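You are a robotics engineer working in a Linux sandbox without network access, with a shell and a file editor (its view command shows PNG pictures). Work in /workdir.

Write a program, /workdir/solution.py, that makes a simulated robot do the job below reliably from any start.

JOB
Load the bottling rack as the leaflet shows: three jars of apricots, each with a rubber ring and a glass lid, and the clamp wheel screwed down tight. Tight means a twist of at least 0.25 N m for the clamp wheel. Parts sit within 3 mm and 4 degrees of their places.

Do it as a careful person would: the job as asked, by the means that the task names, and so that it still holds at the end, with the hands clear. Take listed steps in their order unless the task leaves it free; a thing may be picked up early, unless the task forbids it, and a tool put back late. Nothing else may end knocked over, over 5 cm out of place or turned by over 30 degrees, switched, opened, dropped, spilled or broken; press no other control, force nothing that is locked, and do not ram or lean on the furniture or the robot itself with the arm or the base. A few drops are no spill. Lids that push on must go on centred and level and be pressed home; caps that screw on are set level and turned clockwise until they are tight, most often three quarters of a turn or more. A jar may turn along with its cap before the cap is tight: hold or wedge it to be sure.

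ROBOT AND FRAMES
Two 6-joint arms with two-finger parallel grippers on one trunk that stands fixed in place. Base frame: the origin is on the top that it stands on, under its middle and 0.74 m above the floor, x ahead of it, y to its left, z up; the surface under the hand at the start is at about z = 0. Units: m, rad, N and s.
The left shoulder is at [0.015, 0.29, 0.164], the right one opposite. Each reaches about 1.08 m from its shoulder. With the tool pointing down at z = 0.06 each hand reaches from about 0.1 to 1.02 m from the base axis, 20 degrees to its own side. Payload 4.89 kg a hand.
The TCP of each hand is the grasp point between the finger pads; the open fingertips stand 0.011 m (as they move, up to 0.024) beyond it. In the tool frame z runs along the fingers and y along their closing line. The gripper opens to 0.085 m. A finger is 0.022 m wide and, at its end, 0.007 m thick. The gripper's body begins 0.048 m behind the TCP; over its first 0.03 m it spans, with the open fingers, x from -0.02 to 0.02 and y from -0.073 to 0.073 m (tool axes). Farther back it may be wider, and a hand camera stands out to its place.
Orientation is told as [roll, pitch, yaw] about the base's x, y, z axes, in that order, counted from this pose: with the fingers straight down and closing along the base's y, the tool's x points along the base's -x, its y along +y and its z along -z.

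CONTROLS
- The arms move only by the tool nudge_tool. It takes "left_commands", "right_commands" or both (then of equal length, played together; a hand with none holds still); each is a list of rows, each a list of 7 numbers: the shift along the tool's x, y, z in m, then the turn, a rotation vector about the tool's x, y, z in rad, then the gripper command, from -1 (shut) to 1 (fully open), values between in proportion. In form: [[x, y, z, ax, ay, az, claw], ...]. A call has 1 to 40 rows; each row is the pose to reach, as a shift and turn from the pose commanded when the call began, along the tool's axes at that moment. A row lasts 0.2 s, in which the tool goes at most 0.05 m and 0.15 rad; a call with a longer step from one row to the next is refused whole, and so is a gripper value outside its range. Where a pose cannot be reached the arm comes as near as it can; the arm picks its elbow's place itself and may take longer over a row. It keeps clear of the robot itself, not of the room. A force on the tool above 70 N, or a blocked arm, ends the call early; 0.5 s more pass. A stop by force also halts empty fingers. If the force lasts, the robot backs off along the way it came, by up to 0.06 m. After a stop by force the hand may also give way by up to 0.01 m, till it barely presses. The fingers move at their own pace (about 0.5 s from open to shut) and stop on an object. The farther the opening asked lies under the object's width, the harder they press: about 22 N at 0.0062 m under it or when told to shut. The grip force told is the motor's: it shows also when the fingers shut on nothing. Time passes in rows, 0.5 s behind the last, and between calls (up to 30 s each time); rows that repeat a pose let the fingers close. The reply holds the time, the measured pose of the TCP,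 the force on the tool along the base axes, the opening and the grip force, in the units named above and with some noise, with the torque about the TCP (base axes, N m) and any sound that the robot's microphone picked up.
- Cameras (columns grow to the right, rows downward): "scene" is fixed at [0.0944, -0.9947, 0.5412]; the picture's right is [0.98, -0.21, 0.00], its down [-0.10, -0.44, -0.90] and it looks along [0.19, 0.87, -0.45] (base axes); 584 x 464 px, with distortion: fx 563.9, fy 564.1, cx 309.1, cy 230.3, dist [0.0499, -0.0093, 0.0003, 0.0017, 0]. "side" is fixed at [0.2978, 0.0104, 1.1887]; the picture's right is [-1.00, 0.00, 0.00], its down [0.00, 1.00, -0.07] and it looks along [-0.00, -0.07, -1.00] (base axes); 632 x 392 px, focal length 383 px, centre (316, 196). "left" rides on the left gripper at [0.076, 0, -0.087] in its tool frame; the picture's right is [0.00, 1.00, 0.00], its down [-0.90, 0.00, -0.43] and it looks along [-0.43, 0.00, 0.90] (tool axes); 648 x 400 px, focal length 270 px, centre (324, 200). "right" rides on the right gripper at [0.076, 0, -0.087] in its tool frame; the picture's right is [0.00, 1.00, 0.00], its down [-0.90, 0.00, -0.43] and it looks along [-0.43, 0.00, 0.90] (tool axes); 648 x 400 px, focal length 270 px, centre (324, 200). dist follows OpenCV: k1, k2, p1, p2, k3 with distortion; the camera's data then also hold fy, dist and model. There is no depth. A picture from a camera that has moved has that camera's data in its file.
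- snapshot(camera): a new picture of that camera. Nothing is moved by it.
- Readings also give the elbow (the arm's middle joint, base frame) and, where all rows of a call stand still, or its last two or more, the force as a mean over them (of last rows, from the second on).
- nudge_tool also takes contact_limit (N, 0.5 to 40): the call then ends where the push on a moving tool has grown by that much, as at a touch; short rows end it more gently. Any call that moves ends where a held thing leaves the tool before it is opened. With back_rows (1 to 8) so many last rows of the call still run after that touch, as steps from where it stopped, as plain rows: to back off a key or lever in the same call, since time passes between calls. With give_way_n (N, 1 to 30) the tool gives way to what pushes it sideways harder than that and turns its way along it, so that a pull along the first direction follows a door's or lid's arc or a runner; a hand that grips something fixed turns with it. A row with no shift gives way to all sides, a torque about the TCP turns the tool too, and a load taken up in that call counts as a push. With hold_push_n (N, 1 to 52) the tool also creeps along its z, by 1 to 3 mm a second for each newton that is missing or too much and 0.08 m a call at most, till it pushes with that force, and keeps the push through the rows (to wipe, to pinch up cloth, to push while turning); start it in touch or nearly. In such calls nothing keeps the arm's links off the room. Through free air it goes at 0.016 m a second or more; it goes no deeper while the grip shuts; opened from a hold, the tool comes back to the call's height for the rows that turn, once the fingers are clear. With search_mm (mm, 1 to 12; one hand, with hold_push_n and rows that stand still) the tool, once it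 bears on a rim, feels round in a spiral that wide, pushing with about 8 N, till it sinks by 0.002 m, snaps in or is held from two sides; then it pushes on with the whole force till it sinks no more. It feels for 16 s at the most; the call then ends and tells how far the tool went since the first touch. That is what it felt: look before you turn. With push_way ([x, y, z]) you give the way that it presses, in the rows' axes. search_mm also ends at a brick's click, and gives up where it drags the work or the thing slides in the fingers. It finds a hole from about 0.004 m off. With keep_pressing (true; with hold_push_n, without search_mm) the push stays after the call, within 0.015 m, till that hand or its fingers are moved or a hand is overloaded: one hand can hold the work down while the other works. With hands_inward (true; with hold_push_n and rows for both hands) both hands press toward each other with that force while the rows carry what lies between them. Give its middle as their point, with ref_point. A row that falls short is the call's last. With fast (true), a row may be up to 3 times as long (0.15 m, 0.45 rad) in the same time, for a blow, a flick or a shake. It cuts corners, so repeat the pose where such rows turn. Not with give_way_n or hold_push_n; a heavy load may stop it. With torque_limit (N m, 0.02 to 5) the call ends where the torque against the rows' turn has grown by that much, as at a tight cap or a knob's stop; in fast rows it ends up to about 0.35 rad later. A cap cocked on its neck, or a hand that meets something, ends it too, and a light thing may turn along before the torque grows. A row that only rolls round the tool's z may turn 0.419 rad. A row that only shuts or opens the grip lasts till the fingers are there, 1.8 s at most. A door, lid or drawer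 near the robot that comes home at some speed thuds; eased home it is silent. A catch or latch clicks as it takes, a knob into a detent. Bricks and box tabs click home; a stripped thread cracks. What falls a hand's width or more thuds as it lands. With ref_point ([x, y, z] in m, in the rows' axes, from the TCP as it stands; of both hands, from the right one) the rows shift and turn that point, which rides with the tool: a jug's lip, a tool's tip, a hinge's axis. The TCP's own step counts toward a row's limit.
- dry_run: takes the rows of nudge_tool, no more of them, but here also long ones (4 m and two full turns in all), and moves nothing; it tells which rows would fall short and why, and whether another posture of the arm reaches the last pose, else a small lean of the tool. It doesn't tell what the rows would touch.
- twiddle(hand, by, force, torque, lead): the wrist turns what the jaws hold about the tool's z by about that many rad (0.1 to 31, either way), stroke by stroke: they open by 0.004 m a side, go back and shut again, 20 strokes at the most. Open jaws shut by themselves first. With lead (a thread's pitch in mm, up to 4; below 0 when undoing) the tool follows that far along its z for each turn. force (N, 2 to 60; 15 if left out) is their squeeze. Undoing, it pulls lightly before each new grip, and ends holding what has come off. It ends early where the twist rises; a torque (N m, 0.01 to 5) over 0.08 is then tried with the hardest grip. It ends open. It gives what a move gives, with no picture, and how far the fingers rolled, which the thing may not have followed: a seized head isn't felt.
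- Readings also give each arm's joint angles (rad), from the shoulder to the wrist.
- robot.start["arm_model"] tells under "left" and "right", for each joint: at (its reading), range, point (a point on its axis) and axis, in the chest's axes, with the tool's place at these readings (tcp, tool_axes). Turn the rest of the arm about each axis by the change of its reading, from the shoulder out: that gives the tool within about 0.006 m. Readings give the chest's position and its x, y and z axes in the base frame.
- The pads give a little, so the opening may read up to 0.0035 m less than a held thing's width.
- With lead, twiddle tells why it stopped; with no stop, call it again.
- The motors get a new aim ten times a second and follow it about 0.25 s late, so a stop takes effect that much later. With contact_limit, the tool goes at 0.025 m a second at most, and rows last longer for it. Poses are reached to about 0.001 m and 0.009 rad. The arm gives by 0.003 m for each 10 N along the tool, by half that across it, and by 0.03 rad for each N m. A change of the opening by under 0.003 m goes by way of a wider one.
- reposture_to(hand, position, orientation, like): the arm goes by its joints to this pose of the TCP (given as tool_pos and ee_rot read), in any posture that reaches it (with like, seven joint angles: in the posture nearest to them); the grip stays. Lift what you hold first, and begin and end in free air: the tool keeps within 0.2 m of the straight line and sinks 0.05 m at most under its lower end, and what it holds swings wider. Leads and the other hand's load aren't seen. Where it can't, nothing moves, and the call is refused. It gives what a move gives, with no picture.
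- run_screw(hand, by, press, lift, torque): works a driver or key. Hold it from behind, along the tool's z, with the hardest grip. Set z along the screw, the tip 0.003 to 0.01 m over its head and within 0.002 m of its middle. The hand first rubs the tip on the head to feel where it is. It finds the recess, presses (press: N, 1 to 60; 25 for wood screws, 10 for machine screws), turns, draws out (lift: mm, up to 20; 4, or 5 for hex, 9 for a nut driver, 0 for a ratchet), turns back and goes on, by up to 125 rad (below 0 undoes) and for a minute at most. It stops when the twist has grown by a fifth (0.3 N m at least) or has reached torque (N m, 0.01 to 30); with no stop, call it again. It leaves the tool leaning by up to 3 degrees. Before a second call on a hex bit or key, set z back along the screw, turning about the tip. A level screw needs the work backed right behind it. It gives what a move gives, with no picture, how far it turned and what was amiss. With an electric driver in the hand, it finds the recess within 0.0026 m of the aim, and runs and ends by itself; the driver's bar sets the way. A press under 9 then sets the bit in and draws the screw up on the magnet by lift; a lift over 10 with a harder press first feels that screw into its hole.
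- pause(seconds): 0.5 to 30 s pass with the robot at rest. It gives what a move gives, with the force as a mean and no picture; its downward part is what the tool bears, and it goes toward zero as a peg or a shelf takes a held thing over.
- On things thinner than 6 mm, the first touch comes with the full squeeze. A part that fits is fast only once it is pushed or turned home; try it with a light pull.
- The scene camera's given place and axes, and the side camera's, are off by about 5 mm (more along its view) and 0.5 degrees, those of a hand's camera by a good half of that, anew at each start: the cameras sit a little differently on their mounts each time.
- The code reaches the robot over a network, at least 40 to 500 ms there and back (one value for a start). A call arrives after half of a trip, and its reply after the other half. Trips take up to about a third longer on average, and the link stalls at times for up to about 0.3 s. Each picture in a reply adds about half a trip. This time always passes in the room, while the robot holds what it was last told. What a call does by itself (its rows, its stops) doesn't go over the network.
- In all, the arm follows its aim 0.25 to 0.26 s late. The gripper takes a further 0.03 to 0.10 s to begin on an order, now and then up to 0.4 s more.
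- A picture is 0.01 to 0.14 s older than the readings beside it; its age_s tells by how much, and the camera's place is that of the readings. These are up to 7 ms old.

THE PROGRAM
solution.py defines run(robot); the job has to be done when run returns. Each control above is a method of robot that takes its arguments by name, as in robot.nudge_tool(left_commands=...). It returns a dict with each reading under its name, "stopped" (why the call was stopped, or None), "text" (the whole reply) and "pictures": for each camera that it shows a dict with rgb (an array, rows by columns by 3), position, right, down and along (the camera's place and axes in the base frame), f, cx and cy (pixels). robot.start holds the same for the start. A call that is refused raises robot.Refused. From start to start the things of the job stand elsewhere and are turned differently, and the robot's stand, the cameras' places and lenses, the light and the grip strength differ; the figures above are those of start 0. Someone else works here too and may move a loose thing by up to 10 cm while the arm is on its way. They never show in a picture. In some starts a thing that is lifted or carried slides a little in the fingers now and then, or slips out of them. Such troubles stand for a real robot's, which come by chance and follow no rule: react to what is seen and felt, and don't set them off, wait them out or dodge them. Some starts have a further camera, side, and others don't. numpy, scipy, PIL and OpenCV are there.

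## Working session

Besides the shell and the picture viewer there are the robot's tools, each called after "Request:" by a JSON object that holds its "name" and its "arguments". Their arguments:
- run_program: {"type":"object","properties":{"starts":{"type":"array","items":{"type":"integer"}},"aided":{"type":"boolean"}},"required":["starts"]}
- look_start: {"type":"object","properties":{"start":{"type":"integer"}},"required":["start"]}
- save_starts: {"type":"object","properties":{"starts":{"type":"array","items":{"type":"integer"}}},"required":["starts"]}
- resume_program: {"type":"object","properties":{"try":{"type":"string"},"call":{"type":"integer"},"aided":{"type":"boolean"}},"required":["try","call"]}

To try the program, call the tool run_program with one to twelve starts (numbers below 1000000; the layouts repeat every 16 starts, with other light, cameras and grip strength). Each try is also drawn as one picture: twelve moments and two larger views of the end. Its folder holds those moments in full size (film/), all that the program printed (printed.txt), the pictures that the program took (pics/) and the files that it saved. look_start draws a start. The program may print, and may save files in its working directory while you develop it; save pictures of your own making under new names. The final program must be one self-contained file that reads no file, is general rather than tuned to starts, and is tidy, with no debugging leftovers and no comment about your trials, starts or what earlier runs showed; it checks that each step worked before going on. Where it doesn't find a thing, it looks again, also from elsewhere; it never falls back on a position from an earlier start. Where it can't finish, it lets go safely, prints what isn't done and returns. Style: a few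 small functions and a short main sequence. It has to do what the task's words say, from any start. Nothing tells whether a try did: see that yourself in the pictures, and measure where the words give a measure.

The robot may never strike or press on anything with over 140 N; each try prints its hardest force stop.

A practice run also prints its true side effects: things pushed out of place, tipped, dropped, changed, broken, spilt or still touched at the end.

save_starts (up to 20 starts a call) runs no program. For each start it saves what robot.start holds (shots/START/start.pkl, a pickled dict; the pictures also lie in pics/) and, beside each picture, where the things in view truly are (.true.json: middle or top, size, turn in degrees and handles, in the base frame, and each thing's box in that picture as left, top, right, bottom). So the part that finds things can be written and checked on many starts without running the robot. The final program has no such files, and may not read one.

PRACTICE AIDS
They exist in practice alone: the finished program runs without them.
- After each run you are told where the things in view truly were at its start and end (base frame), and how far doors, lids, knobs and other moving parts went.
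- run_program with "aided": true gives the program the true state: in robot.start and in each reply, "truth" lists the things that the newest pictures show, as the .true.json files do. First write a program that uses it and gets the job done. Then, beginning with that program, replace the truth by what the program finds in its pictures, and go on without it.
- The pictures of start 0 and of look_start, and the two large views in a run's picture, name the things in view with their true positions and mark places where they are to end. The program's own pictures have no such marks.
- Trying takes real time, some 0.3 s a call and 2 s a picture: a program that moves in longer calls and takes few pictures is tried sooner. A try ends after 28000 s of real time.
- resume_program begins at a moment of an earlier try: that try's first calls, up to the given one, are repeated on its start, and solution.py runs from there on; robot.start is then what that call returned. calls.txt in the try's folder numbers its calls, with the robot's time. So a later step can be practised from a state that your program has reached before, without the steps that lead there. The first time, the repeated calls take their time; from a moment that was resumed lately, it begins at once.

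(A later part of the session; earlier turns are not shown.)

View /workdir/dev/m.png

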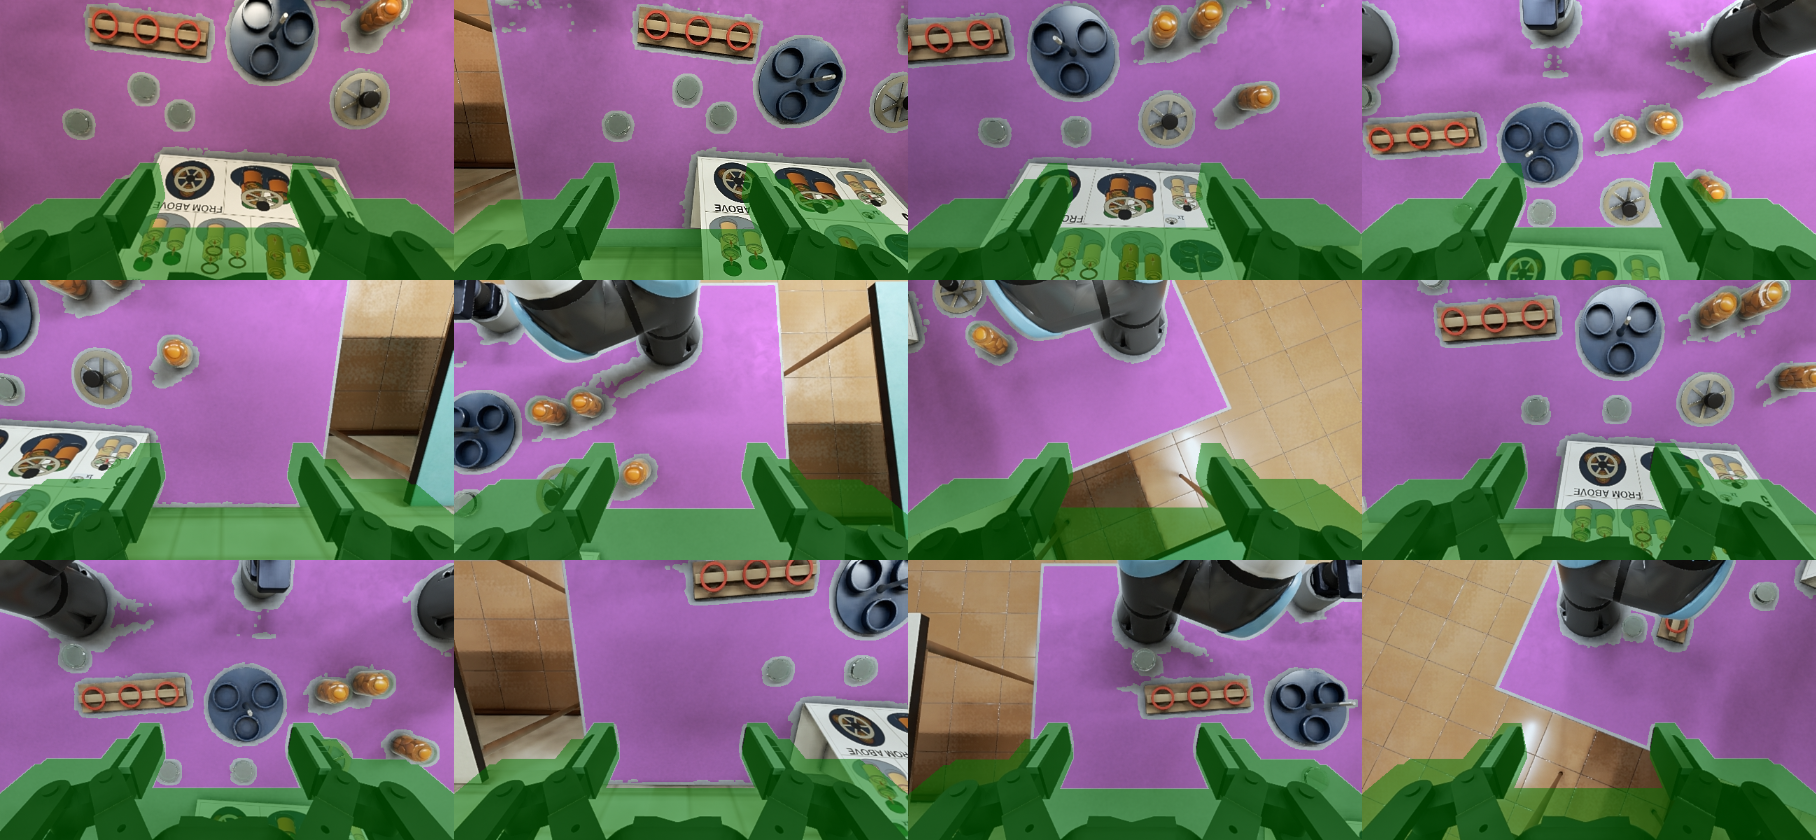

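```bash
cd /workdir && ls -la . src dev runs && cat src/a_head.py && cat src/b_vision.py
```

```text
.:
total 44
drwxr-xr-x  8 agent agent 4096 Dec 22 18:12 .
drwxr-xr-x 22 root  root  4096 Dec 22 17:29 ..
drwxr-xr-x  2 agent agent 4096 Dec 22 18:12 dev
drwxr-xr-x  2 agent agent 4096 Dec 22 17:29 pics
drwxr-xr-x  9 agent agent 4096 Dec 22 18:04 runs
drwxr-xr-x 18 agent agent 4096 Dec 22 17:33 shots
-rw-r--r--  1 agent agent 8678 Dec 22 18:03 solution.py
drwxr-xr-x  2 agent agent 4096 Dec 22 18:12 src
drwxr-xr-x  3 agent agent 4096 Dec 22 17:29 start0

dev:
total 15688
drwxr-xr-x 2 agent agent    4096 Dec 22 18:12 .
drwxr-xr-x 8 agent agent    4096 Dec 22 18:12 ..
-rw-r--r-- 1 agent agent 4649993 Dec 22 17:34 all_scene.png
-rw-r--r-- 1 agent agent 4769015 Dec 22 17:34 all_side.png
-rw-r--r-- 1 agent agent    1731 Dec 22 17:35 base.py
-rw-r--r-- 1 agent agent    2345 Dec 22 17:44 cal1.py
-rw-r--r-- 1 agent agent    2265 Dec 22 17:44 cal2.py
-rw-r--r-- 1 agent agent    1952 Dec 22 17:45 cal3.py
-rw-r--r-- 1 agent agent    1761 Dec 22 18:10 col.py
-rw-r--r-- 1 agent agent     678 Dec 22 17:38 crop.py
-rw-r--r-- 1 agent agent    1525 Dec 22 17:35 ex1.py
-rw-r--r-- 1 agent agent    1814 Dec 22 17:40 ex2.py
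-rw-r--r-- 1 agent agent    5609 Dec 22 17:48 ex3.py
-rw-r--r-- 1 agent agent    3492 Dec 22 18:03 ex4.py
-rw-r--r-- 1 agent agent  985278 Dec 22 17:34 l1.png
-rw-r--r-- 1 agent agent 1168375 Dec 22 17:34 l2.png
-rw-r--r-- 1 agent agent    1928 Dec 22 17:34 layout.py
-rw-r--r-- 1 agent agent  127430 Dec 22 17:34 layouts.png
-rw-r--r-- 1 agent agent 2073244 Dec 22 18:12 m.png
-rw-r--r-- 1 agent agent 2183436 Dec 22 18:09 m2.png
-rw-r--r-- 1 agent agent     480 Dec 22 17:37 mos.py
-rw-r--r-- 1 agent agent    5186 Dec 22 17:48 mot.py
-rw-r--r-- 1 agent agent     608 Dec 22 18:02 showlog.py
-rw-r--r-- 1 agent agent    1351 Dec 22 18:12 t1.py
-rw-r--r-- 1 agent agent    1567 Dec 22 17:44 vis0.py
-rw-r--r-- 1 agent agent    1270 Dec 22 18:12 vt.py

runs:
total 36
drwxr-xr-x 9 agent agent 4096 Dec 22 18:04 .
drwxr-xr-x 8 agent agent 4096 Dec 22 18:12 ..
drwxr-xr-x 4 agent agent 4096 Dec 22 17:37 002_start0
drwxr-xr-x 4 agent agent 4096 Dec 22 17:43 003_start1
drwxr-xr-x 4 agent agent 4096 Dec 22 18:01 004_start2
drwxr-xr-x 4 agent agent 4096 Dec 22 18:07 005_start10
drwxr-xr-x 4 agent agent 4096 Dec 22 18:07 005_start12
drwxr-xr-x 4 agent agent 4096 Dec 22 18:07 005_start3
drwxr-xr-x 4 agent agent 4096 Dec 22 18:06 005_start7

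src:
total 24
drwxr-xr-x 2 agent agent  4096 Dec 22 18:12 .
drwxr-xr-x 8 agent agent  4096 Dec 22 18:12 ..
-rw-r--r-- 1 agent agent  2390 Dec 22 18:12 a_head.py
-rw-r--r-- 1 agent agent 11929 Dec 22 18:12 b_vision.py
"""Load the bottling rack: three jars, three rubber rings, three glass lids, then the clamp wheel.

Parts are found with the hand cameras, which are first calibrated on the stand. One arm works at a time
while the other waits out of the way. Poses are 4 x 4 matrices in the base frame; a part's pose is that
of the middle of its underside.
"""
from dataclasses import dataclass

import cv2
import numpy as np
from scipy.ndimage import map_coordinates
from scipy.optimize import least_squares
from scipy.spatial.transform import Rotation

# Sizes of the parts (m).
RADIUS = {"stand": 0.09, "jar": 0.027, "ring": 0.027, "lid": 0.027, "wheel": 0.059}
HEIGHT = {"stand": 0.006, "jar": 0.068, "ring": 0.003, "lid": 0.014, "wheel": 0.036}
SOCKET_CIRCLE, SOCKET_BORE, SOCKET_RIM, SOCKET_TOP, ROD_TOP = 0.052, 0.028, 0.031, 0.02, 0.099
SHOULDER, RING_BORE, REST_TOP, WHEEL_BORE, WHEEL_PLATE, KNOB = 0.06, 0.0215, 0.017, 0.045, 0.004, 0.018


# ---------------------------------------------------------------- geometry

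def wrap(angle):
    return (angle + np.pi) % (2 * np.pi) - np.pi


def unit(angle):
    return np.stack([np.cos(angle), np.sin(angle), 0.0 * angle], axis=-1)


def frame(position, turn=(0, 0, 0)):
    pose = np.eye(4)
    pose[:3, :3], pose[:3, 3] = Rotation.from_rotvec(turn).as_matrix(), position
    return pose


def turn_of(pose):
    return Rotation.from_matrix(pose[:3, :3]).as_rotvec()


def carry(pose, points):
    return points @ pose[:3, :3].T + pose[:3, 3]


def raised(pose, height):
    return frame([0, 0, height]) @ pose


def backed(pose, distance):
    return pose @ frame([0, 0, -distance])


def apart(a, b):
    """Level distance between two poses."""
    return np.linalg.norm(a[:2, 3] - b[:2, 3])


def tilt(pose):
    return np.arccos(np.clip(pose[2, 2], -1, 1))


def tool_pose(position, yaw, pitch=0.0, roll=0.0):
    return frame(position, Rotation.from_euler("xyz", [roll, pitch, yaw]).as_rotvec()) @ np.diag([-1, 1, -1, 1])


def yaw_pitch(tool):
    return Rotation.from_matrix(tool[:3, :3] * [-1, 1, -1]).as_euler("xyz")[:0:-1]


def fingertip(opening):
    """How far the fingertips stand beyond the TCP; they swing forward as they close."""
    return 0.0545 * np.sqrt(1 - ((opening - 0.0098) / 0.114) ** 2) - 0.03


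def socket_of(stand, index):
    return stand @ frame(SOCKET_CIRCLE * unit(index * 2 * np.pi / 3) + [0, 0, HEIGHT["stand"]])


# ---------------------------------------------------------------- vision

CAMERA = np.array([[0, -0.903, -0.4297, 0.076], [1, 0, 0, 0], [0, -0.4297, 0.903, -0.0872], [0, 0, 0, 1]])
GRID = 0.002
# Per kind: the height at which it is sought, the band of radii that it fills and a band that it leaves bare.
TEMPLATE = {"stand": (0.005, (0.078, 0.087), (0.094, 0.102)), "jar": (0.032, (0, 0.02), (0.034, 0.046)),
            "ring": (0.015, (0.0225, 0.026), (0.031, 0.036)), "lid": (0.007, (0, 0.025), (0.034, 0.042)),
            "wheel": (0.003, (0.048, 0.057), (0.063, 0.071))}


def ramp(values, low, high):
    return np.clip((values - low) / (high - low), 0, 1)


class View:
    """A hand camera's picture, with its colours taken relative to the table's grey."""

    def __init__(self, picture, tool, opening, mount):
        told = frame(picture["position"])
        told[:3, :3] = np.transpose([picture["right"], picture["down"], picture["along"]])
        gap = np.linalg.inv(tool @ CAMERA) @ told
        self.nominal = tool @ CAMERA @ frame(0.35 * gap[:3, 3], 0.35 * turn_of(gap))
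        self.focal, self.centre = picture["f"], np.array([picture["cx"], picture["cy"]]) - 0.5
        self.set_mount(mount)
        self.clear = self.beside_fingers(tool, opening, picture["rgb"].shape[:2])
        smooth = cv2.GaussianBlur(picture["rgb"].astype(np.float32), (0, 0), 0.7)
        r, g, b = np.log(smooth + 8).transpose(2, 0, 1)
        light, warm, green = (r + g + b) / 3, r - b, g - (r + b) / 2
        plain = (abs(warm) < 0.3) & (abs(green) < 0.06) & (light > 4.2) & self.clear
        self.table = self.table_top(light, warm, green, plain)
        grey = self.table if self.table.any() else self.clear
        self.light, self.warm, self.green = (c - np.median(c[grey]) for c in (light, warm, green))
        self.bright = np.exp(self.light)

    def set_mount(self, mount):
        self.pose = self.nominal @ frame(mount[:3], mount[3:])

    def project(self, points):
        local = (points - self.pose[:3, 3]) @ self.pose[:3, :3]
        return local[..., :2] / np.maximum(local[..., 2:], 0.001) * self.focal + self.centre

    def beside_fingers(self, tool, opening, shape):
        clear = np.ones(shape, np.uint8)
        tip, half = fingertip(opening), opening / 2
        boxes = [(0.012, half, half + 0.009, tip, tip - 0.04), (0.009, half, half + 0.018, tip - 0.012, tip - 0.04),
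                 (0.02, half - 0.006, half + 0.03, tip - 0.039, -0.06), (0.02, 0.035, 0.075, tip - 0.042, -0.07),
                 (0.03, 0, 0.05, -0.05, -0.06)]
        for x, inner, outer, front, back in boxes:
            for side in (-1, 1):
                corners = np.array([[a, side * b, c] for a in (-x, x) for b in (inner, outer) for c in (front, back)])
                cv2.fillConvexPoly(clear, cv2.convexHull(self.project(carry(tool, corners)).astype(np.int32)), 0)
        return cv2.erode(clear, np.ones((7, 7), np.uint8)) > 0

    @staticmethod
    def table_top(light, warm, green, plain):
        """The largest grey patch without sharp edges, which leaves out the leaflet and the floor."""
        steps = [cv2.morphologyEx(cv2.blur(c, (3, 3)), cv2.MORPH_GRADIENT, np.ones((5, 5))) for c in (light, warm, green)]
        smooth = plain & (steps[0] < 0.09) & (steps[1] < 0.09) & (steps[2] < 0.04)
        _, labels = cv2.connectedComponents(cv2.erode(smooth.astype(np.uint8), np.ones((3, 3))), connectivity=4)
        return (labels > 0) & (labels == 1 + np.bincount(labels.ravel(), minlength=2)[1:].argmax())

    def likeness(self, kind):
        """From 0 to 1, how much each pixel has the colour of this kind of part."""
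        warm, green = self.warm, self.green
        if kind == "stand":
            return ramp(-warm, 0.04, 0.16) * ramp(-green, -0.04, -0.02)
        if kind == "jar":
            return ramp(warm, 0.5, 0.8) * ramp(green, -0.08, -0.02)
        if kind == "ring":
            return ramp(-green, 0.03, 0.15)
        if kind == "lid":
            return ramp(green, 0.02, 0.05) * ramp(-abs(warm), -0.2, -0.12)
        return ramp(green, 0.01, 0.03) * ramp(warm, 0.06, 0.13) * ramp(-warm, -0.6, -0.45)

    def contrast(self, kind):
        """A picture that rises across the outline of this kind of part, going inward."""
        if kind == "stand":
            return -self.bright
        if kind == "ring":
            return ramp(-self.green, -0.08, 0.3)
        if kind == "wheel":
            return ramp(self.warm + 3 * self.green, -0.1, 0.6)
        return ramp(self.green, -0.01, 0.07)

    def sample(self, image, pixels):
        return map_coordinates(image, [pixels[..., 1], pixels[..., 0]], order=1, output=np.float32)


def band_mean(image, band):
    reach = int(band[1] / GRID) + 1
    radii = np.hypot(*np.mgrid[-reach:reach + 1, -reach:reach + 1]) * GRID
    kernel = ((radii >= band[0]) & (radii <= band[1])).astype(np.float32)
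    return cv2.filter2D(image, -1, kernel / kernel.sum(), borderType=cv2.BORDER_CONSTANT)


def spot(view, kind):
    """Rough places of the parts of one kind that lie on the table, as (score, pose), the best first."""
    height, filled, bare = TEMPLATE[kind]
    x, y = np.mgrid[-0.15:0.75:GRID, -0.95:0.95:GRID]
    pixels = view.project(np.dstack([x, y, np.full_like(x, height)])).astype(np.float32)
    clear, like, table = (cv2.remap(image.astype(np.float32), pixels, None, cv2.INTER_LINEAR)
                          for image in (view.clear, view.likeness(kind) * view.clear, view.table))
    seen = band_mean(clear, filled)
    score = band_mean(like, filled) / (seen + 0.02) - band_mean(like, bare) / (band_mean(clear, bare) + 0.02)
    around = (RADIUS[kind] + 0.015, RADIUS[kind] + 0.04)
    score *= ramp(seen, 0.3, 0.7) * (band_mean(table, around) > 0.2 * band_mean(clear, around))
    if kind == "wheel":
        score *= band_mean(like, (0.025, 0.04)) < 0.7
    found = []
    while score.max() > 0.45:
        peak = np.unravel_index(score.argmax(), score.shape)
        found.append((score[peak], frame([x[peak], y[peak], 0])))
        score[np.hypot(x - x[peak], y - y[peak]) < 1.8 * RADIUS[kind]] = 0
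    return found


def wall(eye, centre, radius, low, high, sense=1, count=72):
    """Outline of an upright round wall as seen from eye: points, and the ways along and out of it there.

    With sense -1 it is the wall of a hole.
    """
    out = unit(np.arange(count) * 2 * np.pi / count)
    points = centre + radius * out
    points[:, 2] = np.where(sense * ((eye - points) * out).sum(axis=1) > 0, low, high)
    return np.stack([points, np.cross([0, 0, 1], out), sense * out], axis=1)


def flanks(eye, radius, low, high):
    """The two straight sides in the outline of a tall round wall."""
    spread = np.arccos(min(1.0, radius / np.hypot(*eye[:2])))
    sides = unit(np.arctan2(eye[1], eye[0]) + np.array([-spread, spread]))
    return np.array([[radius * out + [0, 0, z], [0, 0, 1], out] for out in sides for z in np.linspace(low, high, 14)])


def outline(kind, pose, view):
    """The edges that a part shows in this view, in the part's own frame."""
    eye, middle = carry(np.linalg.inv(pose), view.pose[:3, 3]), np.zeros(3)
    if kind == "stand":
        edges = [wall(eye, middle, RADIUS[kind], 0.003, HEIGHT[kind], count=144)]
        for index in range(3):
            centre = socket_of(np.eye(4), index)[:3, 3]
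            edges += [wall(eye, centre, SOCKET_RIM, SOCKET_TOP, SOCKET_TOP, -1, 36),
                      wall(eye, centre, SOCKET_BORE, SOCKET_TOP, SOCKET_TOP, 1, 36)]
    elif kind == "jar":
        edges = [wall(eye, middle, RADIUS[kind], 0, SHOULDER), flanks(eye, RADIUS[kind], 0.005, SHOULDER)]
    elif kind == "ring":
        edges = [wall(eye, middle, RADIUS[kind], 0, HEIGHT[kind]), wall(eye, middle, RING_BORE, 0, HEIGHT[kind], -1)]
    elif kind == "lid":
        edges = [wall(eye, middle, RADIUS[kind], 0, HEIGHT[kind])]
    else:
        edges = [wall(eye, middle, RADIUS[kind], 0, WHEEL_PLATE), wall(eye, middle, WHEEL_BORE, 0, WHEEL_PLATE, -1)]
    return np.concatenate(edges)


def trace(view, kind, pose, reach):
    """Seek a part's edges within reach (pixels) of where this pose puts them.

    Gives the edge points that were found (part's frame), their pixels and normals, and how many were in sight.
    """
    points, along, out = outline(kind, pose, view).transpose(1, 0, 2)
    pixels, ahead, beyond = (view.project(carry(pose, points + 1e-4 * way)) for way in (0, along, out))
    normals = (ahead - pixels)[:, ::-1] * [1, -1]
    normals *= (np.sign(((beyond - pixels) * normals).sum(axis=1)) / np.linalg.norm(normals, axis=1))[:, None]
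    steps = np.arange(-reach - 0.75, reach + 0.8, 0.25)
    probes = pixels[:, None] + normals[:, None] * steps[:, None]
    in_sight = view.sample(view.clear.astype(np.float32), probes).min(axis=1) > 0.99
    profile = view.sample(view.contrast(kind), probes)
    fall = profile[:, :-6] - profile[:, 6:]
    best = fall[:, 1:-1].argmax(axis=1) + 1
    before, peak, after = (fall[np.arange(len(best)), best + k] for k in (-1, 0, 1))
    found = in_sight & (peak > (0.03 if kind == "stand" else 0.12)) & (peak >= before) & (peak >= after)
    offset = steps[best + 3] + 0.125 * (after - before) / np.maximum(2 * peak - before - after, 1e-6)
    return points[found], (pixels + normals * offset[:, None])[found], normals[found], in_sight.sum()


def misfit(view, pose, traced):
    points, pixels, normals, _ = traced
    return ((view.project(carry(pose, points)) - pixels) * normals).sum(axis=1)


def nudged(pose, change):
    """The pose shifted along and turned about the base's axes."""
    moved = frame([0, 0, 0], change[3:]) @ pose
    moved[:3, 3] = pose[:3, 3] + change[:3]
    return moved


def fit(view, kind, guess, slack, reaches=(8, 5, 3, 2, 2)):
    """Lay a part's outline on the picture; slack tells how far each of the six freedoms may be off.

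    Gives the pose and the share of the edges in sight that agree with it.
    """
    slack, change = np.array(slack), np.zeros(6)
    for reach in reaches:
        traced = trace(view, kind, nudged(guess, change * slack), reach)
        change = least_squares(lambda c: np.append(misfit(view, nudged(guess, c * slack), traced), 0.3 * c), change,
                               loss="cauchy", f_scale=reach / 5, max_nfev=15).x
    pose = nudged(guess, change * slack)
    return pose, (abs(misfit(view, pose, traced)) < 1).sum() / max(traced[3], 40)


def fit_stand(view, guess, turned=True):
    """The stand's pose; if it may have been turned, the way its sockets lie is sought anew."""
    level = [0.01, 0.01, 0, 0, 0, 0]
    if turned:
        guess = fit(view, "stand", guess, level, (8, 4, 2))[0]
        tries = [guess @ frame([0, 0, 0], [0, 0, a]) for a in np.radians(np.arange(-60, 60, 2))]
        guess = max(tries, key=lambda pose: (abs(misfit(view, pose, trace(view, "stand", pose, 2))) < 1.2).sum())
    return fit(view, "stand", guess, level[:5] + [0.05], (4, 3, 2, 2))


def fit_mount(views, stand):
    """How the camera sits on the hand, from views of the stand: mount, stand's pose, the worst view's agreement."""
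    def place(x):
        for view in views:
            view.set_mount(x[:6])
        return nudged(stand, [x[6], x[7], 0, 0, 0, x[8]])

    def errors(x):
        pose = place(x)
        return np.concatenate([misfit(view, pose, t) for view, t in zip(views, traced)] + [50 * x[:6]])

    x, traced = np.zeros(9), []
    for view in views:
        view.set_mount(x[:6])
        traced.append(trace(view, "stand", fit(view, "stand", stand, [0.01, 0.01, 0.005, 0, 0, 0.02], (12, 8, 4, 2))[0], 2))
    for _ in range(3):
        x = least_squares(errors, x, loss="soft_l1", f_scale=0.3, x_scale=0.001).x
        traced = [trace(view, "stand", place(x), 2) for view in views]
    pose = place(x)
    return x[:6], pose, min((abs(misfit(view, pose, t)) < 1).sum() / max(t[3], 40) for view, t in zip(views, traced))
```

```bash
cd /workdir && cat dev/mot.py && cat dev/ex3.py && cat dev/ex4.py
```

```text
import numpy as np, pickle
from scipy.spatial.transform import Rotation as Rot

def wrap(a): return (a + np.pi) % (2 * np.pi) - np.pi
def unit(a): return np.array([np.cos(a), np.sin(a)])
def frame(position, rotation=np.eye(3)):
    T = np.eye(4); T[:3, :3], T[:3, 3] = rotation, position
    return T
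def tool_pose(position, yaw, pitch=0.0, roll=0.0):
    return frame(position, Rot.from_euler("xyz", [roll, pitch, yaw]).as_matrix() @ np.diag([-1.0, 1.0, -1.0]))
def yaw_pitch(T):
    _, pitch, yaw = Rot.from_matrix(T[:3, :3] @ np.diag([-1.0, 1.0, -1.0])).as_euler("xyz")
    return yaw, pitch
def raised(T, dz): return frame([0, 0, dz]) @ T
def backed(T, d): return T @ frame([0, 0, -d])
def carry(T, P): return P @ T[:3, :3].T + T[:3, 3]
WRIST = 0.242
class Arm:
    def __init__(self, robot, name):
        self.robot, self.name, self.reply = robot, name, robot.start
        self.side = 1 if name == "left" else -1
        self.base = np.add(robot.start["chest position"], robot.start["arm_model"][name]["point"][0])[:2]
        self.opening = 0.085; self.parked=False
    def read(self, what): return self.reply[f"{self.name}_{what}"]
    @property
    def pose(self):
        roll, pitch, yaw = self.read("ee_rot")
        return tool_pose(self.read("tool_pos"), yaw, pitch, roll)
    def polar(self, T):
        x, y = backed(T, WRIST)[:2, 3] - self.base
        r, bearing = np.hypot(x, y), np.arctan2(y, x)
        yaw, pitch = yaw_pitch(T)
        heading = bearing + self.side * np.arcsin(min(1.0, 0.133 / r))
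        return np.array([r, bearing, T[2, 3], wrap(yaw - heading), pitch])
    def from_polar(self, r, bearing, z, twist, pitch):
        yaw = bearing + self.side * np.arcsin(min(1.0, 0.133 / r)) + twist
        T = backed(tool_pose([*(self.base + r * unit(bearing)), 0], yaw, pitch), -WRIST)
        T[2, 3] = z
        return T
    def route(self, goal, height, start=None):
        a, b = self.polar(self.pose if start is None else start), self.polar(goal)
        a[2], b[2] = max(a[2], height), max(b[2], height)
        n = 2 + int(max(abs(b - a)[[1, 3]]) / 0.25)
        return [self.from_polar(*q) for q in np.linspace(a, b, n)] + [goal]
    def commands(self, poses):
        back = np.linalg.inv(self.pose)
        rows = [back @ T for T in poses]
        return {f"{self.name}_commands": [[*D[:3, 3].tolist(), *Rot.from_matrix(D[:3, :3]).as_rotvec().tolist(), self.opening / 0.0425 - 1] for D in rows]}
    def reaches(self, poses):
        t=self.robot.dry_run(**self.commands(poses))
        self.why=t['text']
        return "every row is in reach" in t
    def move(self, poses, step=0.04, rest=1, **options):
        rows, last = [], self.pose
        for T in poses:
            shift, turn = T[:3, 3] - last[:3, 3], Rot.from_matrix(last[:3, :3].T @ T[:3, :3]).as_rotvec()
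            n = 1 + int(max(np.linalg.norm(shift) / step, np.linalg.norm(turn) / 0.14))
            rows += [frame(last[:3, 3] + shift * k, last[:3, :3] @ Rot.from_rotvec(turn * k).as_matrix()) for k in np.arange(1, n + 1) / n]
            last = T
        rows += rows[-1:] * rest
        for k in range(0, len(rows), 20):
            self.reply = self.robot.nudge_tool(**self.commands(rows[k:k + 20]), **options)
            if self.reply["stopped"]: return False
        return True
    def settle(self, goal):
        for _ in range(4):
            D = np.linalg.inv(self.pose) @ goal
            if np.linalg.norm(D[:3, 3]) < 0.00025 and Rot.from_matrix(D[:3, :3]).magnitude() < 0.004: break
            self.move([goal])
    def grip(self, opening):
        self.opening = opening
        self.move([self.pose], rest=2)
        return self.read("grip_width")
    def park(self):
        if not self.parked:
            self.move(self.route(self.from_polar(0.4, self.side*2.4, 0.36, 0, 0), 0.36))
        self.parked=True
    def show(self, tag):
        print(f"{self.reply['time_s']:6.1f} {tag}: {self.name} pos {self.read('tool_pos')} rot {self.read('ee_rot')} F {self.read('wrist_force')} T {self.read('ft_torque')} w {self.read('grip_width')} gf {self.read('finger_force')} stop {self.reply['stopped']}",
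          {k:v for k,v in self.reply.items() if not k.startswith(('left','right','chest')) and k not in('stopped','text','time_s','truth','pictures')})
def tip(w): return 0.011 + 0.057 * (np.sqrt(1 - ((w - 0.0098) / 0.114) ** 2) - 0.7516)
def hand_points(w):
    slabs = [(tip(w), 0.011, w / 2 + 0.007), (0.0, 0.011, w / 2 + 0.012), (-0.02, 0.016, w / 2 + 0.028)]
    P = [[x, s * y, z] for z, hx, hy in slabs for x in (-hx, 0, hx) for y in (w / 2, hy) for s in (-1, 1)]
    P += [[x, y, z] for z in (-0.048, -0.063, -0.078) for x in (-0.02, 0.02) for y in np.linspace(-0.073, 0.073, 13)]
    P += [[*(0.045 * unit(a)), z] for z in np.arange(-0.085, -0.3, -0.03) for a in np.arange(12) * np.pi / 6]
    P += [[x, y, z] for x in (0.055, 0.08, 0.105) for y in (-0.025, 0, 0.025) for z in (-0.072, -0.11)]
    return np.array(P)
def clearance(T, w, posts):
    P = carry(T, hand_points(w))[:, None]
    posts = np.array(posts)
    side = np.linalg.norm(P[..., :2] - posts[:, :2], axis=2) - posts[:, 2]
    return np.maximum(side, P[..., 2] - posts[:, 3]).min()
N={'jar':'jar of apricots','ring':'rubber ring','lid':'glass lid','wheel':'clamp wheel','stand':'iron jar stand'}
SIZE={'jar':(.027,.068),'ring':(.027,.02),'lid':(.027,.014),'wheel':(.059,.036),'stand':(.09,.02)}
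LOG=[]
def snap(A,tag):
    s=A.robot.snapshot(camera=A.name)
    LOG.append(dict(hand=A.name,tag=tag,pose=A.pose,w=A.read('grip_width'),pic=s['pictures'][A.name],truth=s['truth']))
    return s['truth']
def near(tr,kind,xy):
    c=[t for t in tr if t['name']==N[kind]]
    return min(c,key=lambda t:np.linalg.norm(np.array(t['centre'][:2])-xy))
def choose(arms,all_arms,goal_of,w,posts,yaws,pitches,height):
    C=[]
    for A in arms:
        for pitch in pitches:
            for yaw in yaws:
                T=goal_of(yaw,pitch); r,b,z,tw,_=A.polar(T)
                if not(0.275<r<0.88) or abs(tw)>2.6: continue
                cl=min(clearance(T,w,posts),clearance(backed(T,.05),w,posts))
                if cl<0.003: continue
                C.append((3*pitch+0.15*abs(tw)+40*max(0,0.02-cl)+0.5*r,A,T,cl))
    C.sort(key=lambda c:c[0])
    fails=[]
    for cost,A,T,cl in C:
        y,p=yaw_pitch(T)
        if any(B is A and abs(p-p2)<.01 and abs(wrap(y-y2))<0.5 for B,y2,p2 in fails): continue
        for B in all_arms:
            if B is not A: B.park()
        if A.reaches(A.route(backed(T,.06),.36 if A.parked else height)+[T]):
            print('chosen',A.name,np.round(A.polar(T),2),'cl',round(cl,3),'fails',len(fails)); return A,T
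        print('   no',A.name,np.round(A.polar(T),2),A.why[:150])
        fails.append((A,y,p))
    raise RuntimeError('none')
def travel(A,T,h):
    A.move(A.route(T,.36 if A.parked else h)); A.parked=False
def run(robot):
  try: main(robot)
  finally: pickle.dump(LOG,open('log.pkl','wb'))
def main(robot):
    arms=[Arm(robot,'left'),Arm(robot,'right')]
    tr=robot.start['truth']
    loose=[(k,np.array(t['centre'][:2]),np.radians(t['yaw'])) for k in('jar','ring','lid','wheel') for t in tr if t['name']==N[k]]
    st=near(tr,'stand',np.zeros(2)); filled=[]
    A=arms[0]; arms[1].park()
    travel(A,tool_pose([.42,.42,.12],0),.3)
    for w in (.085,.054,.034):
        A.grip(w); A.move([tool_pose([.40,.44,.035],0)]); A.move([tool_pose([.40,.44,0],0)],step=.002,contact_limit=3); A.show(f'touch {w} model {tip(w):.4f}')
        A.move([tool_pose([.40,.44,.035],0)])
    G=tool_pose([.40,.44,.1],0)
    for k in range(4): A.move([G]); A.show('settle')
    def posts(skip=None):
        c=st['centre'][:2]
        P=[[*xy,*SIZE[k]] for k,xy,_ in loose if xy is not skip]+[[*c,.09,.02],[*c,.005,.1]]+[[*f,.027,.085] for f in filled]
        for B in arms: P+=[[*B.base,.075,.1],[*B.base,.06,.24]]
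        return P
    count={}
    while loose:
        kind,xy,ryaw=loose[0]; k=count.get(kind,0); count[kind]=k+1
        width={'wheel':.034}.get(kind,.054); foot={'ring':.017}.get(kind,0)
        tipz={'jar':.026,'ring':-.0015,'lid':.003,'wheel':.018}[kind]; wopen=width+.018
        def grasp(c,z,yaw,pitch):
            return backed(tool_pose([*c,z+tipz+(.011*np.sin(pitch) if kind=='lid' else 0)],yaw,pitch),tip(width))
        yaws=np.arange(24)*np.pi/12 if kind!='ring' else [ryaw+a+b for a in(0,np.pi) for b in(0,-.3,.3,-.6,.6)]
        A,T=choose(arms,arms,lambda y,p:grasp(xy,foot,y,p),wopen,posts(xy),yaws,(0,.2,.35,.5,.65,.8),.16)
        A.opening=.085; travel(A,backed(T,.06),.16)
        for _ in range(2):
            t=near(snap(A,f'pre {kind}'),kind,xy); c=np.array(t['centre'][:2])
            T=grasp(c,foot,*yaw_pitch(T)); moved=np.linalg.norm(c-xy)>.005; xy[:]=c
            if not moved: break
            print('MOVED'); travel(A,backed(T,.06),.16)
        A.opening=wopen; A.move([backed(T,.02)]); A.move([T],step=.01); A.settle(T); A.show('at '+kind)
        A.grip(0); A.show('gripped')
        held=np.linalg.inv(A.pose)@frame([*xy,foot]); pitch=yaw_pitch(T)[1]
        loose.pop(0)
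        A.move([raised(T,.05)],step=.015); A.show('lifted'); t=near(snap(A,f'held {kind}'),kind,xy); print('   truth',t['centre'],t['tilt'])
        def seat():
            c=np.array(st['centre'][:2]); a=np.radians(st['yaw']+90)+k*2*np.pi/3
            return (c,a) if kind=='wheel' else (c+.052*unit(a),a)
        zs={'jar':.006,'ring':.065,'lid':.068,'wheel':.090}[kind]
        c,a=seat()
        if kind!='jar' and kind!='wheel': c=filled[k]
        yaws=np.arange(24)*np.pi/12 if kind=='wheel' else [a+u+b for u in(0,np.pi) for b in(0,-.3,.3,-.6,.6)]
        ps=[p for p in posts() if kind=='jar' or np.linalg.norm(np.array(p[:2])-c)>.01]
        _,P=choose([A],arms,lambda y,p:grasp(c,zs,y,p),wopen,ps,yaws,(pitch,),.17)
        travel(A,raised(P,.06),.17)
        tr=snap(A,f'over {kind}'); st=near(tr,'stand',np.zeros(2)); c,a=seat()
        if kind in('ring','lid'):
            c=np.array(near(tr,'jar',c)['centre'][:2]); print('jar truth',c,'filled',filled[k])
            if np.linalg.norm(c-filled[k])<.001: c=filled[k]
        P=grasp(c,zs,*yaw_pitch(P))
        A.move([raised(P,.06)]); A.move([raised(P,.018)],step=.02); A.settle(raised(P,.018)); snap(A,f'close {kind}'); A.show('close'); print('   goal',P[:3,3].round(4))
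        A.move([raised(P,-.008)],step=.002,contact_limit=3); A.show('touch')
        print('   foot',(A.pose@held)[:3,3].round(4)); t=near(snap(A,f'down {kind}'),kind,c); print('   truth',t['centre'],t['tilt'])
        if kind=='wheel': break
        if kind=='jar': filled.append((A.pose@held)[:2,3])
        A.grip(wopen); A.move([backed(A.pose,.06)],step=.02); A.opening=.085; A.move([A.pose])
        t=near(snap(A,f'after {kind}'),kind,c); print('   truth after',t['centre'],t['tilt'])
N={'jar':'jar of apricots','ring':'rubber ring','lid':'glass lid','wheel':'clamp wheel','stand':'iron jar stand'}
SIZE={'jar':(.027,.068),'ring':(.027,.02),'lid':(.027,.014),'wheel':(.059,.036),'stand':(.09,.02)}
LOG=[]
def snap(A,tag):
    s=A.robot.snapshot(camera=A.name)
    LOG.append(dict(hand=A.name,tag=tag,pose=A.pose,w=A.read('grip_width'),pic=s['pictures'][A.name],truth=s['truth']))
    return s['truth']
def near(tr,kind,xy):
    c=[t for t in tr if t['name']==N[kind]]
    return min(c,key=lambda t:np.linalg.norm(np.array(t['centre'][:2])-xy))
def choose(arms,all_arms,goal_of,w,posts,yaws,pitches,height):
    C=[]
    for A in arms:
        for pitch in pitches:
            for yaw in yaws:
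                T=goal_of(yaw,pitch); r,b,z,tw,_=A.polar(T)
                if not(0.275<r<0.88) or abs(tw)>2.6: continue
                cl=min(clearance(T,w,posts),clearance(backed(T,.05),w,posts))
                if cl<0.003: continue
                C.append((3*pitch+0.15*abs(tw)+40*max(0,0.02-cl)+0.5*r,A,T,cl))
    C.sort(key=lambda c:c[0])
    fails=[]
    for cost,A,T,cl in C:
        y,p=yaw_pitch(T)
        if any(B is A and abs(p-p2)<.01 and abs(wrap(y-y2))<0.5 for B,y2,p2 in fails): continue
        for B in all_arms:
            if B is not A: B.park()
        if A.reaches(A.route(backed(T,.06),.36 if A.parked else height)+[T]):
            print('chosen',A.name,np.round(A.polar(T),2),'cl',round(cl,3),'fails',len(fails)); return A,T
        print('   no',A.name,np.round(A.polar(T),2),A.why[:150])
        fails.append((A,y,p))
    raise RuntimeError('none')
def travel(A,T,h):
    A.move(A.route(T,.36 if A.parked else h)); A.parked=False
def run(robot):
  try: main(robot)
  finally: pickle.dump(LOG,open('log.pkl','wb'))

def main(robot):
    arms=[Arm(robot,'left'),Arm(robot,'right')]
    tr=robot.start['truth']; st=near(tr,'stand',np.zeros(2))
    for A in arms: A.move([raised(A.pose,max(0,.36-A.pose[2,3]))],rest=0)
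    arms[1].reply=arms[0].reply=A.reply
    arms[1].park()
    for A in arms:
        s=A.side
        for x,y,yaw,pitch in ((.45,.1,0,.25),(.26,.08,0,.3),(.48,.45,0,.2),(.34,.45,0,.55),(.17,.7,1.2,.55)):
            T=tool_pose([x,s*y,.34],s*yaw,pitch)
            r=A.route(T,.34)
            if not A.reaches(r): print('view',x,y,A.why); continue
            A.move(r); A.parked=False; snap(A,'survey')
            if x==.26:
                c=np.array(near(LOG[-1]['truth'],'stand',np.zeros(2))['centre'][:2])
                h=np.arctan2(*(c-A.base)[::-1])+s*.3
                for tw,z,pitch in ((-1.5,.14,0),(0,.24,.44),(0,.15,-.3),(1.5,.14,0)):
                    T=tool_pose([*(c+unit(h+tw)*(0.02+.2*pitch)),z],h+tw,pitch)
                    r=A.route(T,z)
                    if not A.reaches(r): print('calib',tw,A.why); continue
                    A.move(r); snap(A,'calib')
                if A is arms[0]:
                    T=tool_pose([*c,.15],h); A.move(A.route(T,.15)); 
                    ref=A.pose; tot=np.zeros(3)
                    for d in ([0,0,.01],[0,0,0],[0,0,0],[.0005,0,0],[.0005,0,0],[.0005,0,0],[-.0005,0,0],[-.0005,0,0],[-.0005,0,0],[0,0,.005],[0,0,.005],[0,.001,0],[0,-.001,0],[0,0,-.02],[0,0,.02]):
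                        A.reply=robot.nudge_tool(left_commands=[[*d,0,0,0,1]]); tot+=d
                        D=np.linalg.inv(ref)@A.pose
                        print(d,np.round((D[:3,3]-tot)*1000,1),np.round(Rot.from_matrix(D[:3,:3]).as_rotvec()*1000),A.read('joint angles'))
        A.park()
```

```bash
cd /workdir && cat dev/vt.py dev/t1.py dev/showlog.py dev/layout.py
```

```text
import sys,glob,pickle,time
exec(open('/workdir/src/a_head.py').read()+open('/workdir/src/b_vision.py').read())
np.set_printoptions(suppress=True,linewidth=200)
N={'jar':'jar of apricots','ring':'rubber ring','lid':'glass lid','wheel':'clamp wheel','stand':'iron jar stand'}
def V(l,m=np.zeros(6)): return View(l['pic'],l['pose'],l['w'],m)
def tpose(t):
    return frame([*t['centre'][:2],t['foot_top_z'][0]],[0,0,np.radians(t['yaw']+90)])
def tr(l,kind): return [tpose(t) for t in l['truth'] if t['name']==N[kind]]
def draw(v,l,kind,pose,sc=3,size=200,img=None):
    im=l['pic']['rgb'][...,::-1] if img is None else cv2.cvtColor((np.clip(img,0,1)*255).astype(np.uint8),cv2.COLOR_GRAY2BGR)
    im=cv2.resize(im,None,fx=sc,fy=sc,interpolation=cv2.INTER_CUBIC)
    P=v.project(carry(pose,outline(kind,pose,v)[:,0]))
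    for u in P: cv2.circle(im,tuple(np.round((u+.5)*sc-.5).astype(int)),1,(255,0,255),-1)
    c=np.clip((P.max(0)+P.min(0))/2,0,[647,399]); h=int(size*sc/2); x,y=(c*sc).astype(int)
    return cv2.copyMakeBorder(im,h,h,h,h,0)[y:y+2*h,x:x+2*h].copy()
def sheet(ims,cols,name='dev/m.png'):
    ims=list(ims)
    while len(ims)%cols: ims.append(np.zeros_like(ims[0]))
    cv2.imwrite(name,np.vstack([np.hstack(ims[r:r+cols]) for r in range(0,len(ims),cols)]))
exec(open('/workdir/dev/vt.py').read())
ims=[]
for f in sorted(glob.glob('runs/005*/log.pkl')):
    log=pickle.load(open(f,'rb')); print(f)
    for i,l in enumerate(log):
        if l['tag']!='survey': continue
        t0=time.time(); v=V(l); s=''
        for kind in N:
            T=[p for m in log for p in tr(m,kind)] if kind!='stand' else tr(l,kind)
            for sc,p in spot(v,kind):
                e=min([apart(p,q) for q in T]+[9])
                s+=f" {kind[0]}{sc:.2f}/{e*1000:.0f}" if e<.02 else f" **FALSE {kind} {sc:.2f} {p[:2,3].round(2)}"
        print(i,s,round(time.time()-t0,2))
        if 'start7' in f or 'start3' in f and i in (0,9):
            im=l['pic']['rgb'][...,::-1].copy(); im[v.table]=im[v.table]*[1,.6,1]; im[~v.clear]=im[~v.clear]//2+np.uint8([0,60,0]); ims.append(cv2.resize(im,None,fx=.7,fy=.7))
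    for h in('left','right'):
        L=[l for l in log if l['tag']=='calib' and l['hand']==h]; vs=[V(l) for l in L]
        t0=time.time(); st,q=fit_stand(vs[-1],spot(vs[-1],'stand')[0][1])
        m,st2,q2=fit_mount(vs,st); T=tr(L[-1],'stand')[0]
        print(h,round(q,2),(m*1000).round(2),((st2-T)[:2,3]*1000).round(2),np.degrees(wrap(3*(turn_of(st2)[2]-turn_of(T)[2]))/3).round(2),round(q2,2),round(time.time()-t0,1),[ ((fit_stand(v,st2,False)[0]-st2)[:2,3]*1000).round(2).tolist() for v in vs])
sheet(ims,4)
import sys,pickle,cv2,numpy as np
log=pickle.load(open(sys.argv[1],'rb')); cols=int(sys.argv[2]); sc=float(sys.argv[3]); x0,x1,y0,y1=map(int,sys.argv[4].split(','))
ims=[]
for i,l in enumerate(log):
    if any(l['tag'].startswith(t) or t==str(i) for t in sys.argv[5:]):
        im=cv2.resize(l['pic']['rgb'][y0:y1,x0:x1,::-1],None,fx=sc,fy=sc,interpolation=cv2.INTER_CUBIC)
        cv2.putText(im,f"{i} {l['tag']}",(5,15),0,.5,(0,255,255),1); ims.append(im)
while len(ims)%cols: ims.append(np.zeros_like(ims[0]))
cv2.imwrite('dev/m.png',np.vstack([np.hstack(ims[r:r+cols]) for r in range(0,len(ims),cols)]))
import pickle, json, glob, numpy as np, cv2
def truth(i):
    seen={}
    for f in glob.glob(f'/workdir/shots/{i}/pics/*.true.json'):
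        for t in json.load(open(f))['things']:
            seen[(t['name'],tuple(t['centre']))]=t
    return list(seen.values())
if __name__=='__main__':
    ims=[]
    for i in range(16):
        s=pickle.load(open(f'shots/{i}/start.pkl','rb'))
        S=330
        im=np.full((400,500,3),255,np.uint8)
        P=lambda x,y:(int(250-y*S*0.85),int(340-x*S*0.85*1.0))
        k=S*0.85
        for t in truth(i):
            x,y,_=t['centre']; n=t['name']
            col={'jar of apricots':(0,140,255),'rubber ring':(0,0,220),'glass lid':(0,160,0),'clamp wheel':(100,100,100),'iron jar stand':(120,0,0)}.get(n,(0,0,0))
            if n in('leaflet','ring rest'):
                a=np.radians(t['yaw']);u=np.array([np.cos(a),np.sin(a)]);v=np.array([-u[1],u[0]])
                pts=[P(*(np.array([x,y])+u*t['size'][0]/2*s1+v*t['size'][1]/2*s2)) for s1,s2 in((1,1),(1,-1),(-1,-1),(-1,1))]
                cv2.polylines(im,[np.array(pts)],True,col,1)
            else: cv2.circle(im,P(x,y),int(t['size'][0]/2*k),col,2)
        for sy in(.42,-.42): cv2.circle(im,P(.06,sy),int(.09*k),(200,200,0),1)
        for h in('left','right'): cv2.drawMarker(im,P(*s[h+'_tool_pos'][:2]),(255,0,255),0,10)
        cv2.drawMarker(im,P(0,0),(0,0,0),0,10)
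        cv2.putText(im,f"{i} {list(s['pictures'])} {s['arm_model']['left']['point'][0]}",(5,20),0,.4,(0,0,0))
        cv2.rectangle(im,(0,0),(499,399),(0,0,0))
        ims.append(im)
    cv2.imwrite('dev/layouts.png',np.vstack([np.hstack(ims[r*4:r*4+4]) for r in range(4)]))
    for cam in('scene','side'):
        ims=[]
        for i in range(16):
            im=cv2.imread(f'shots/{i}/pics/000_{cam}.png')
            ims.append(cv2.resize(im,(500,380)))
        cv2.imwrite(f'dev/all_{cam}.png',np.vstack([np.hstack(ims[r*4:r*4+4]) for r in range(4)]))
```

```bash
cd /workdir && python dev/showlog.py runs/004_start2/log.pkl 4 0.75 0,648,0,400 "pre" "held jar" "held ring"
```

```text
(no output)
```

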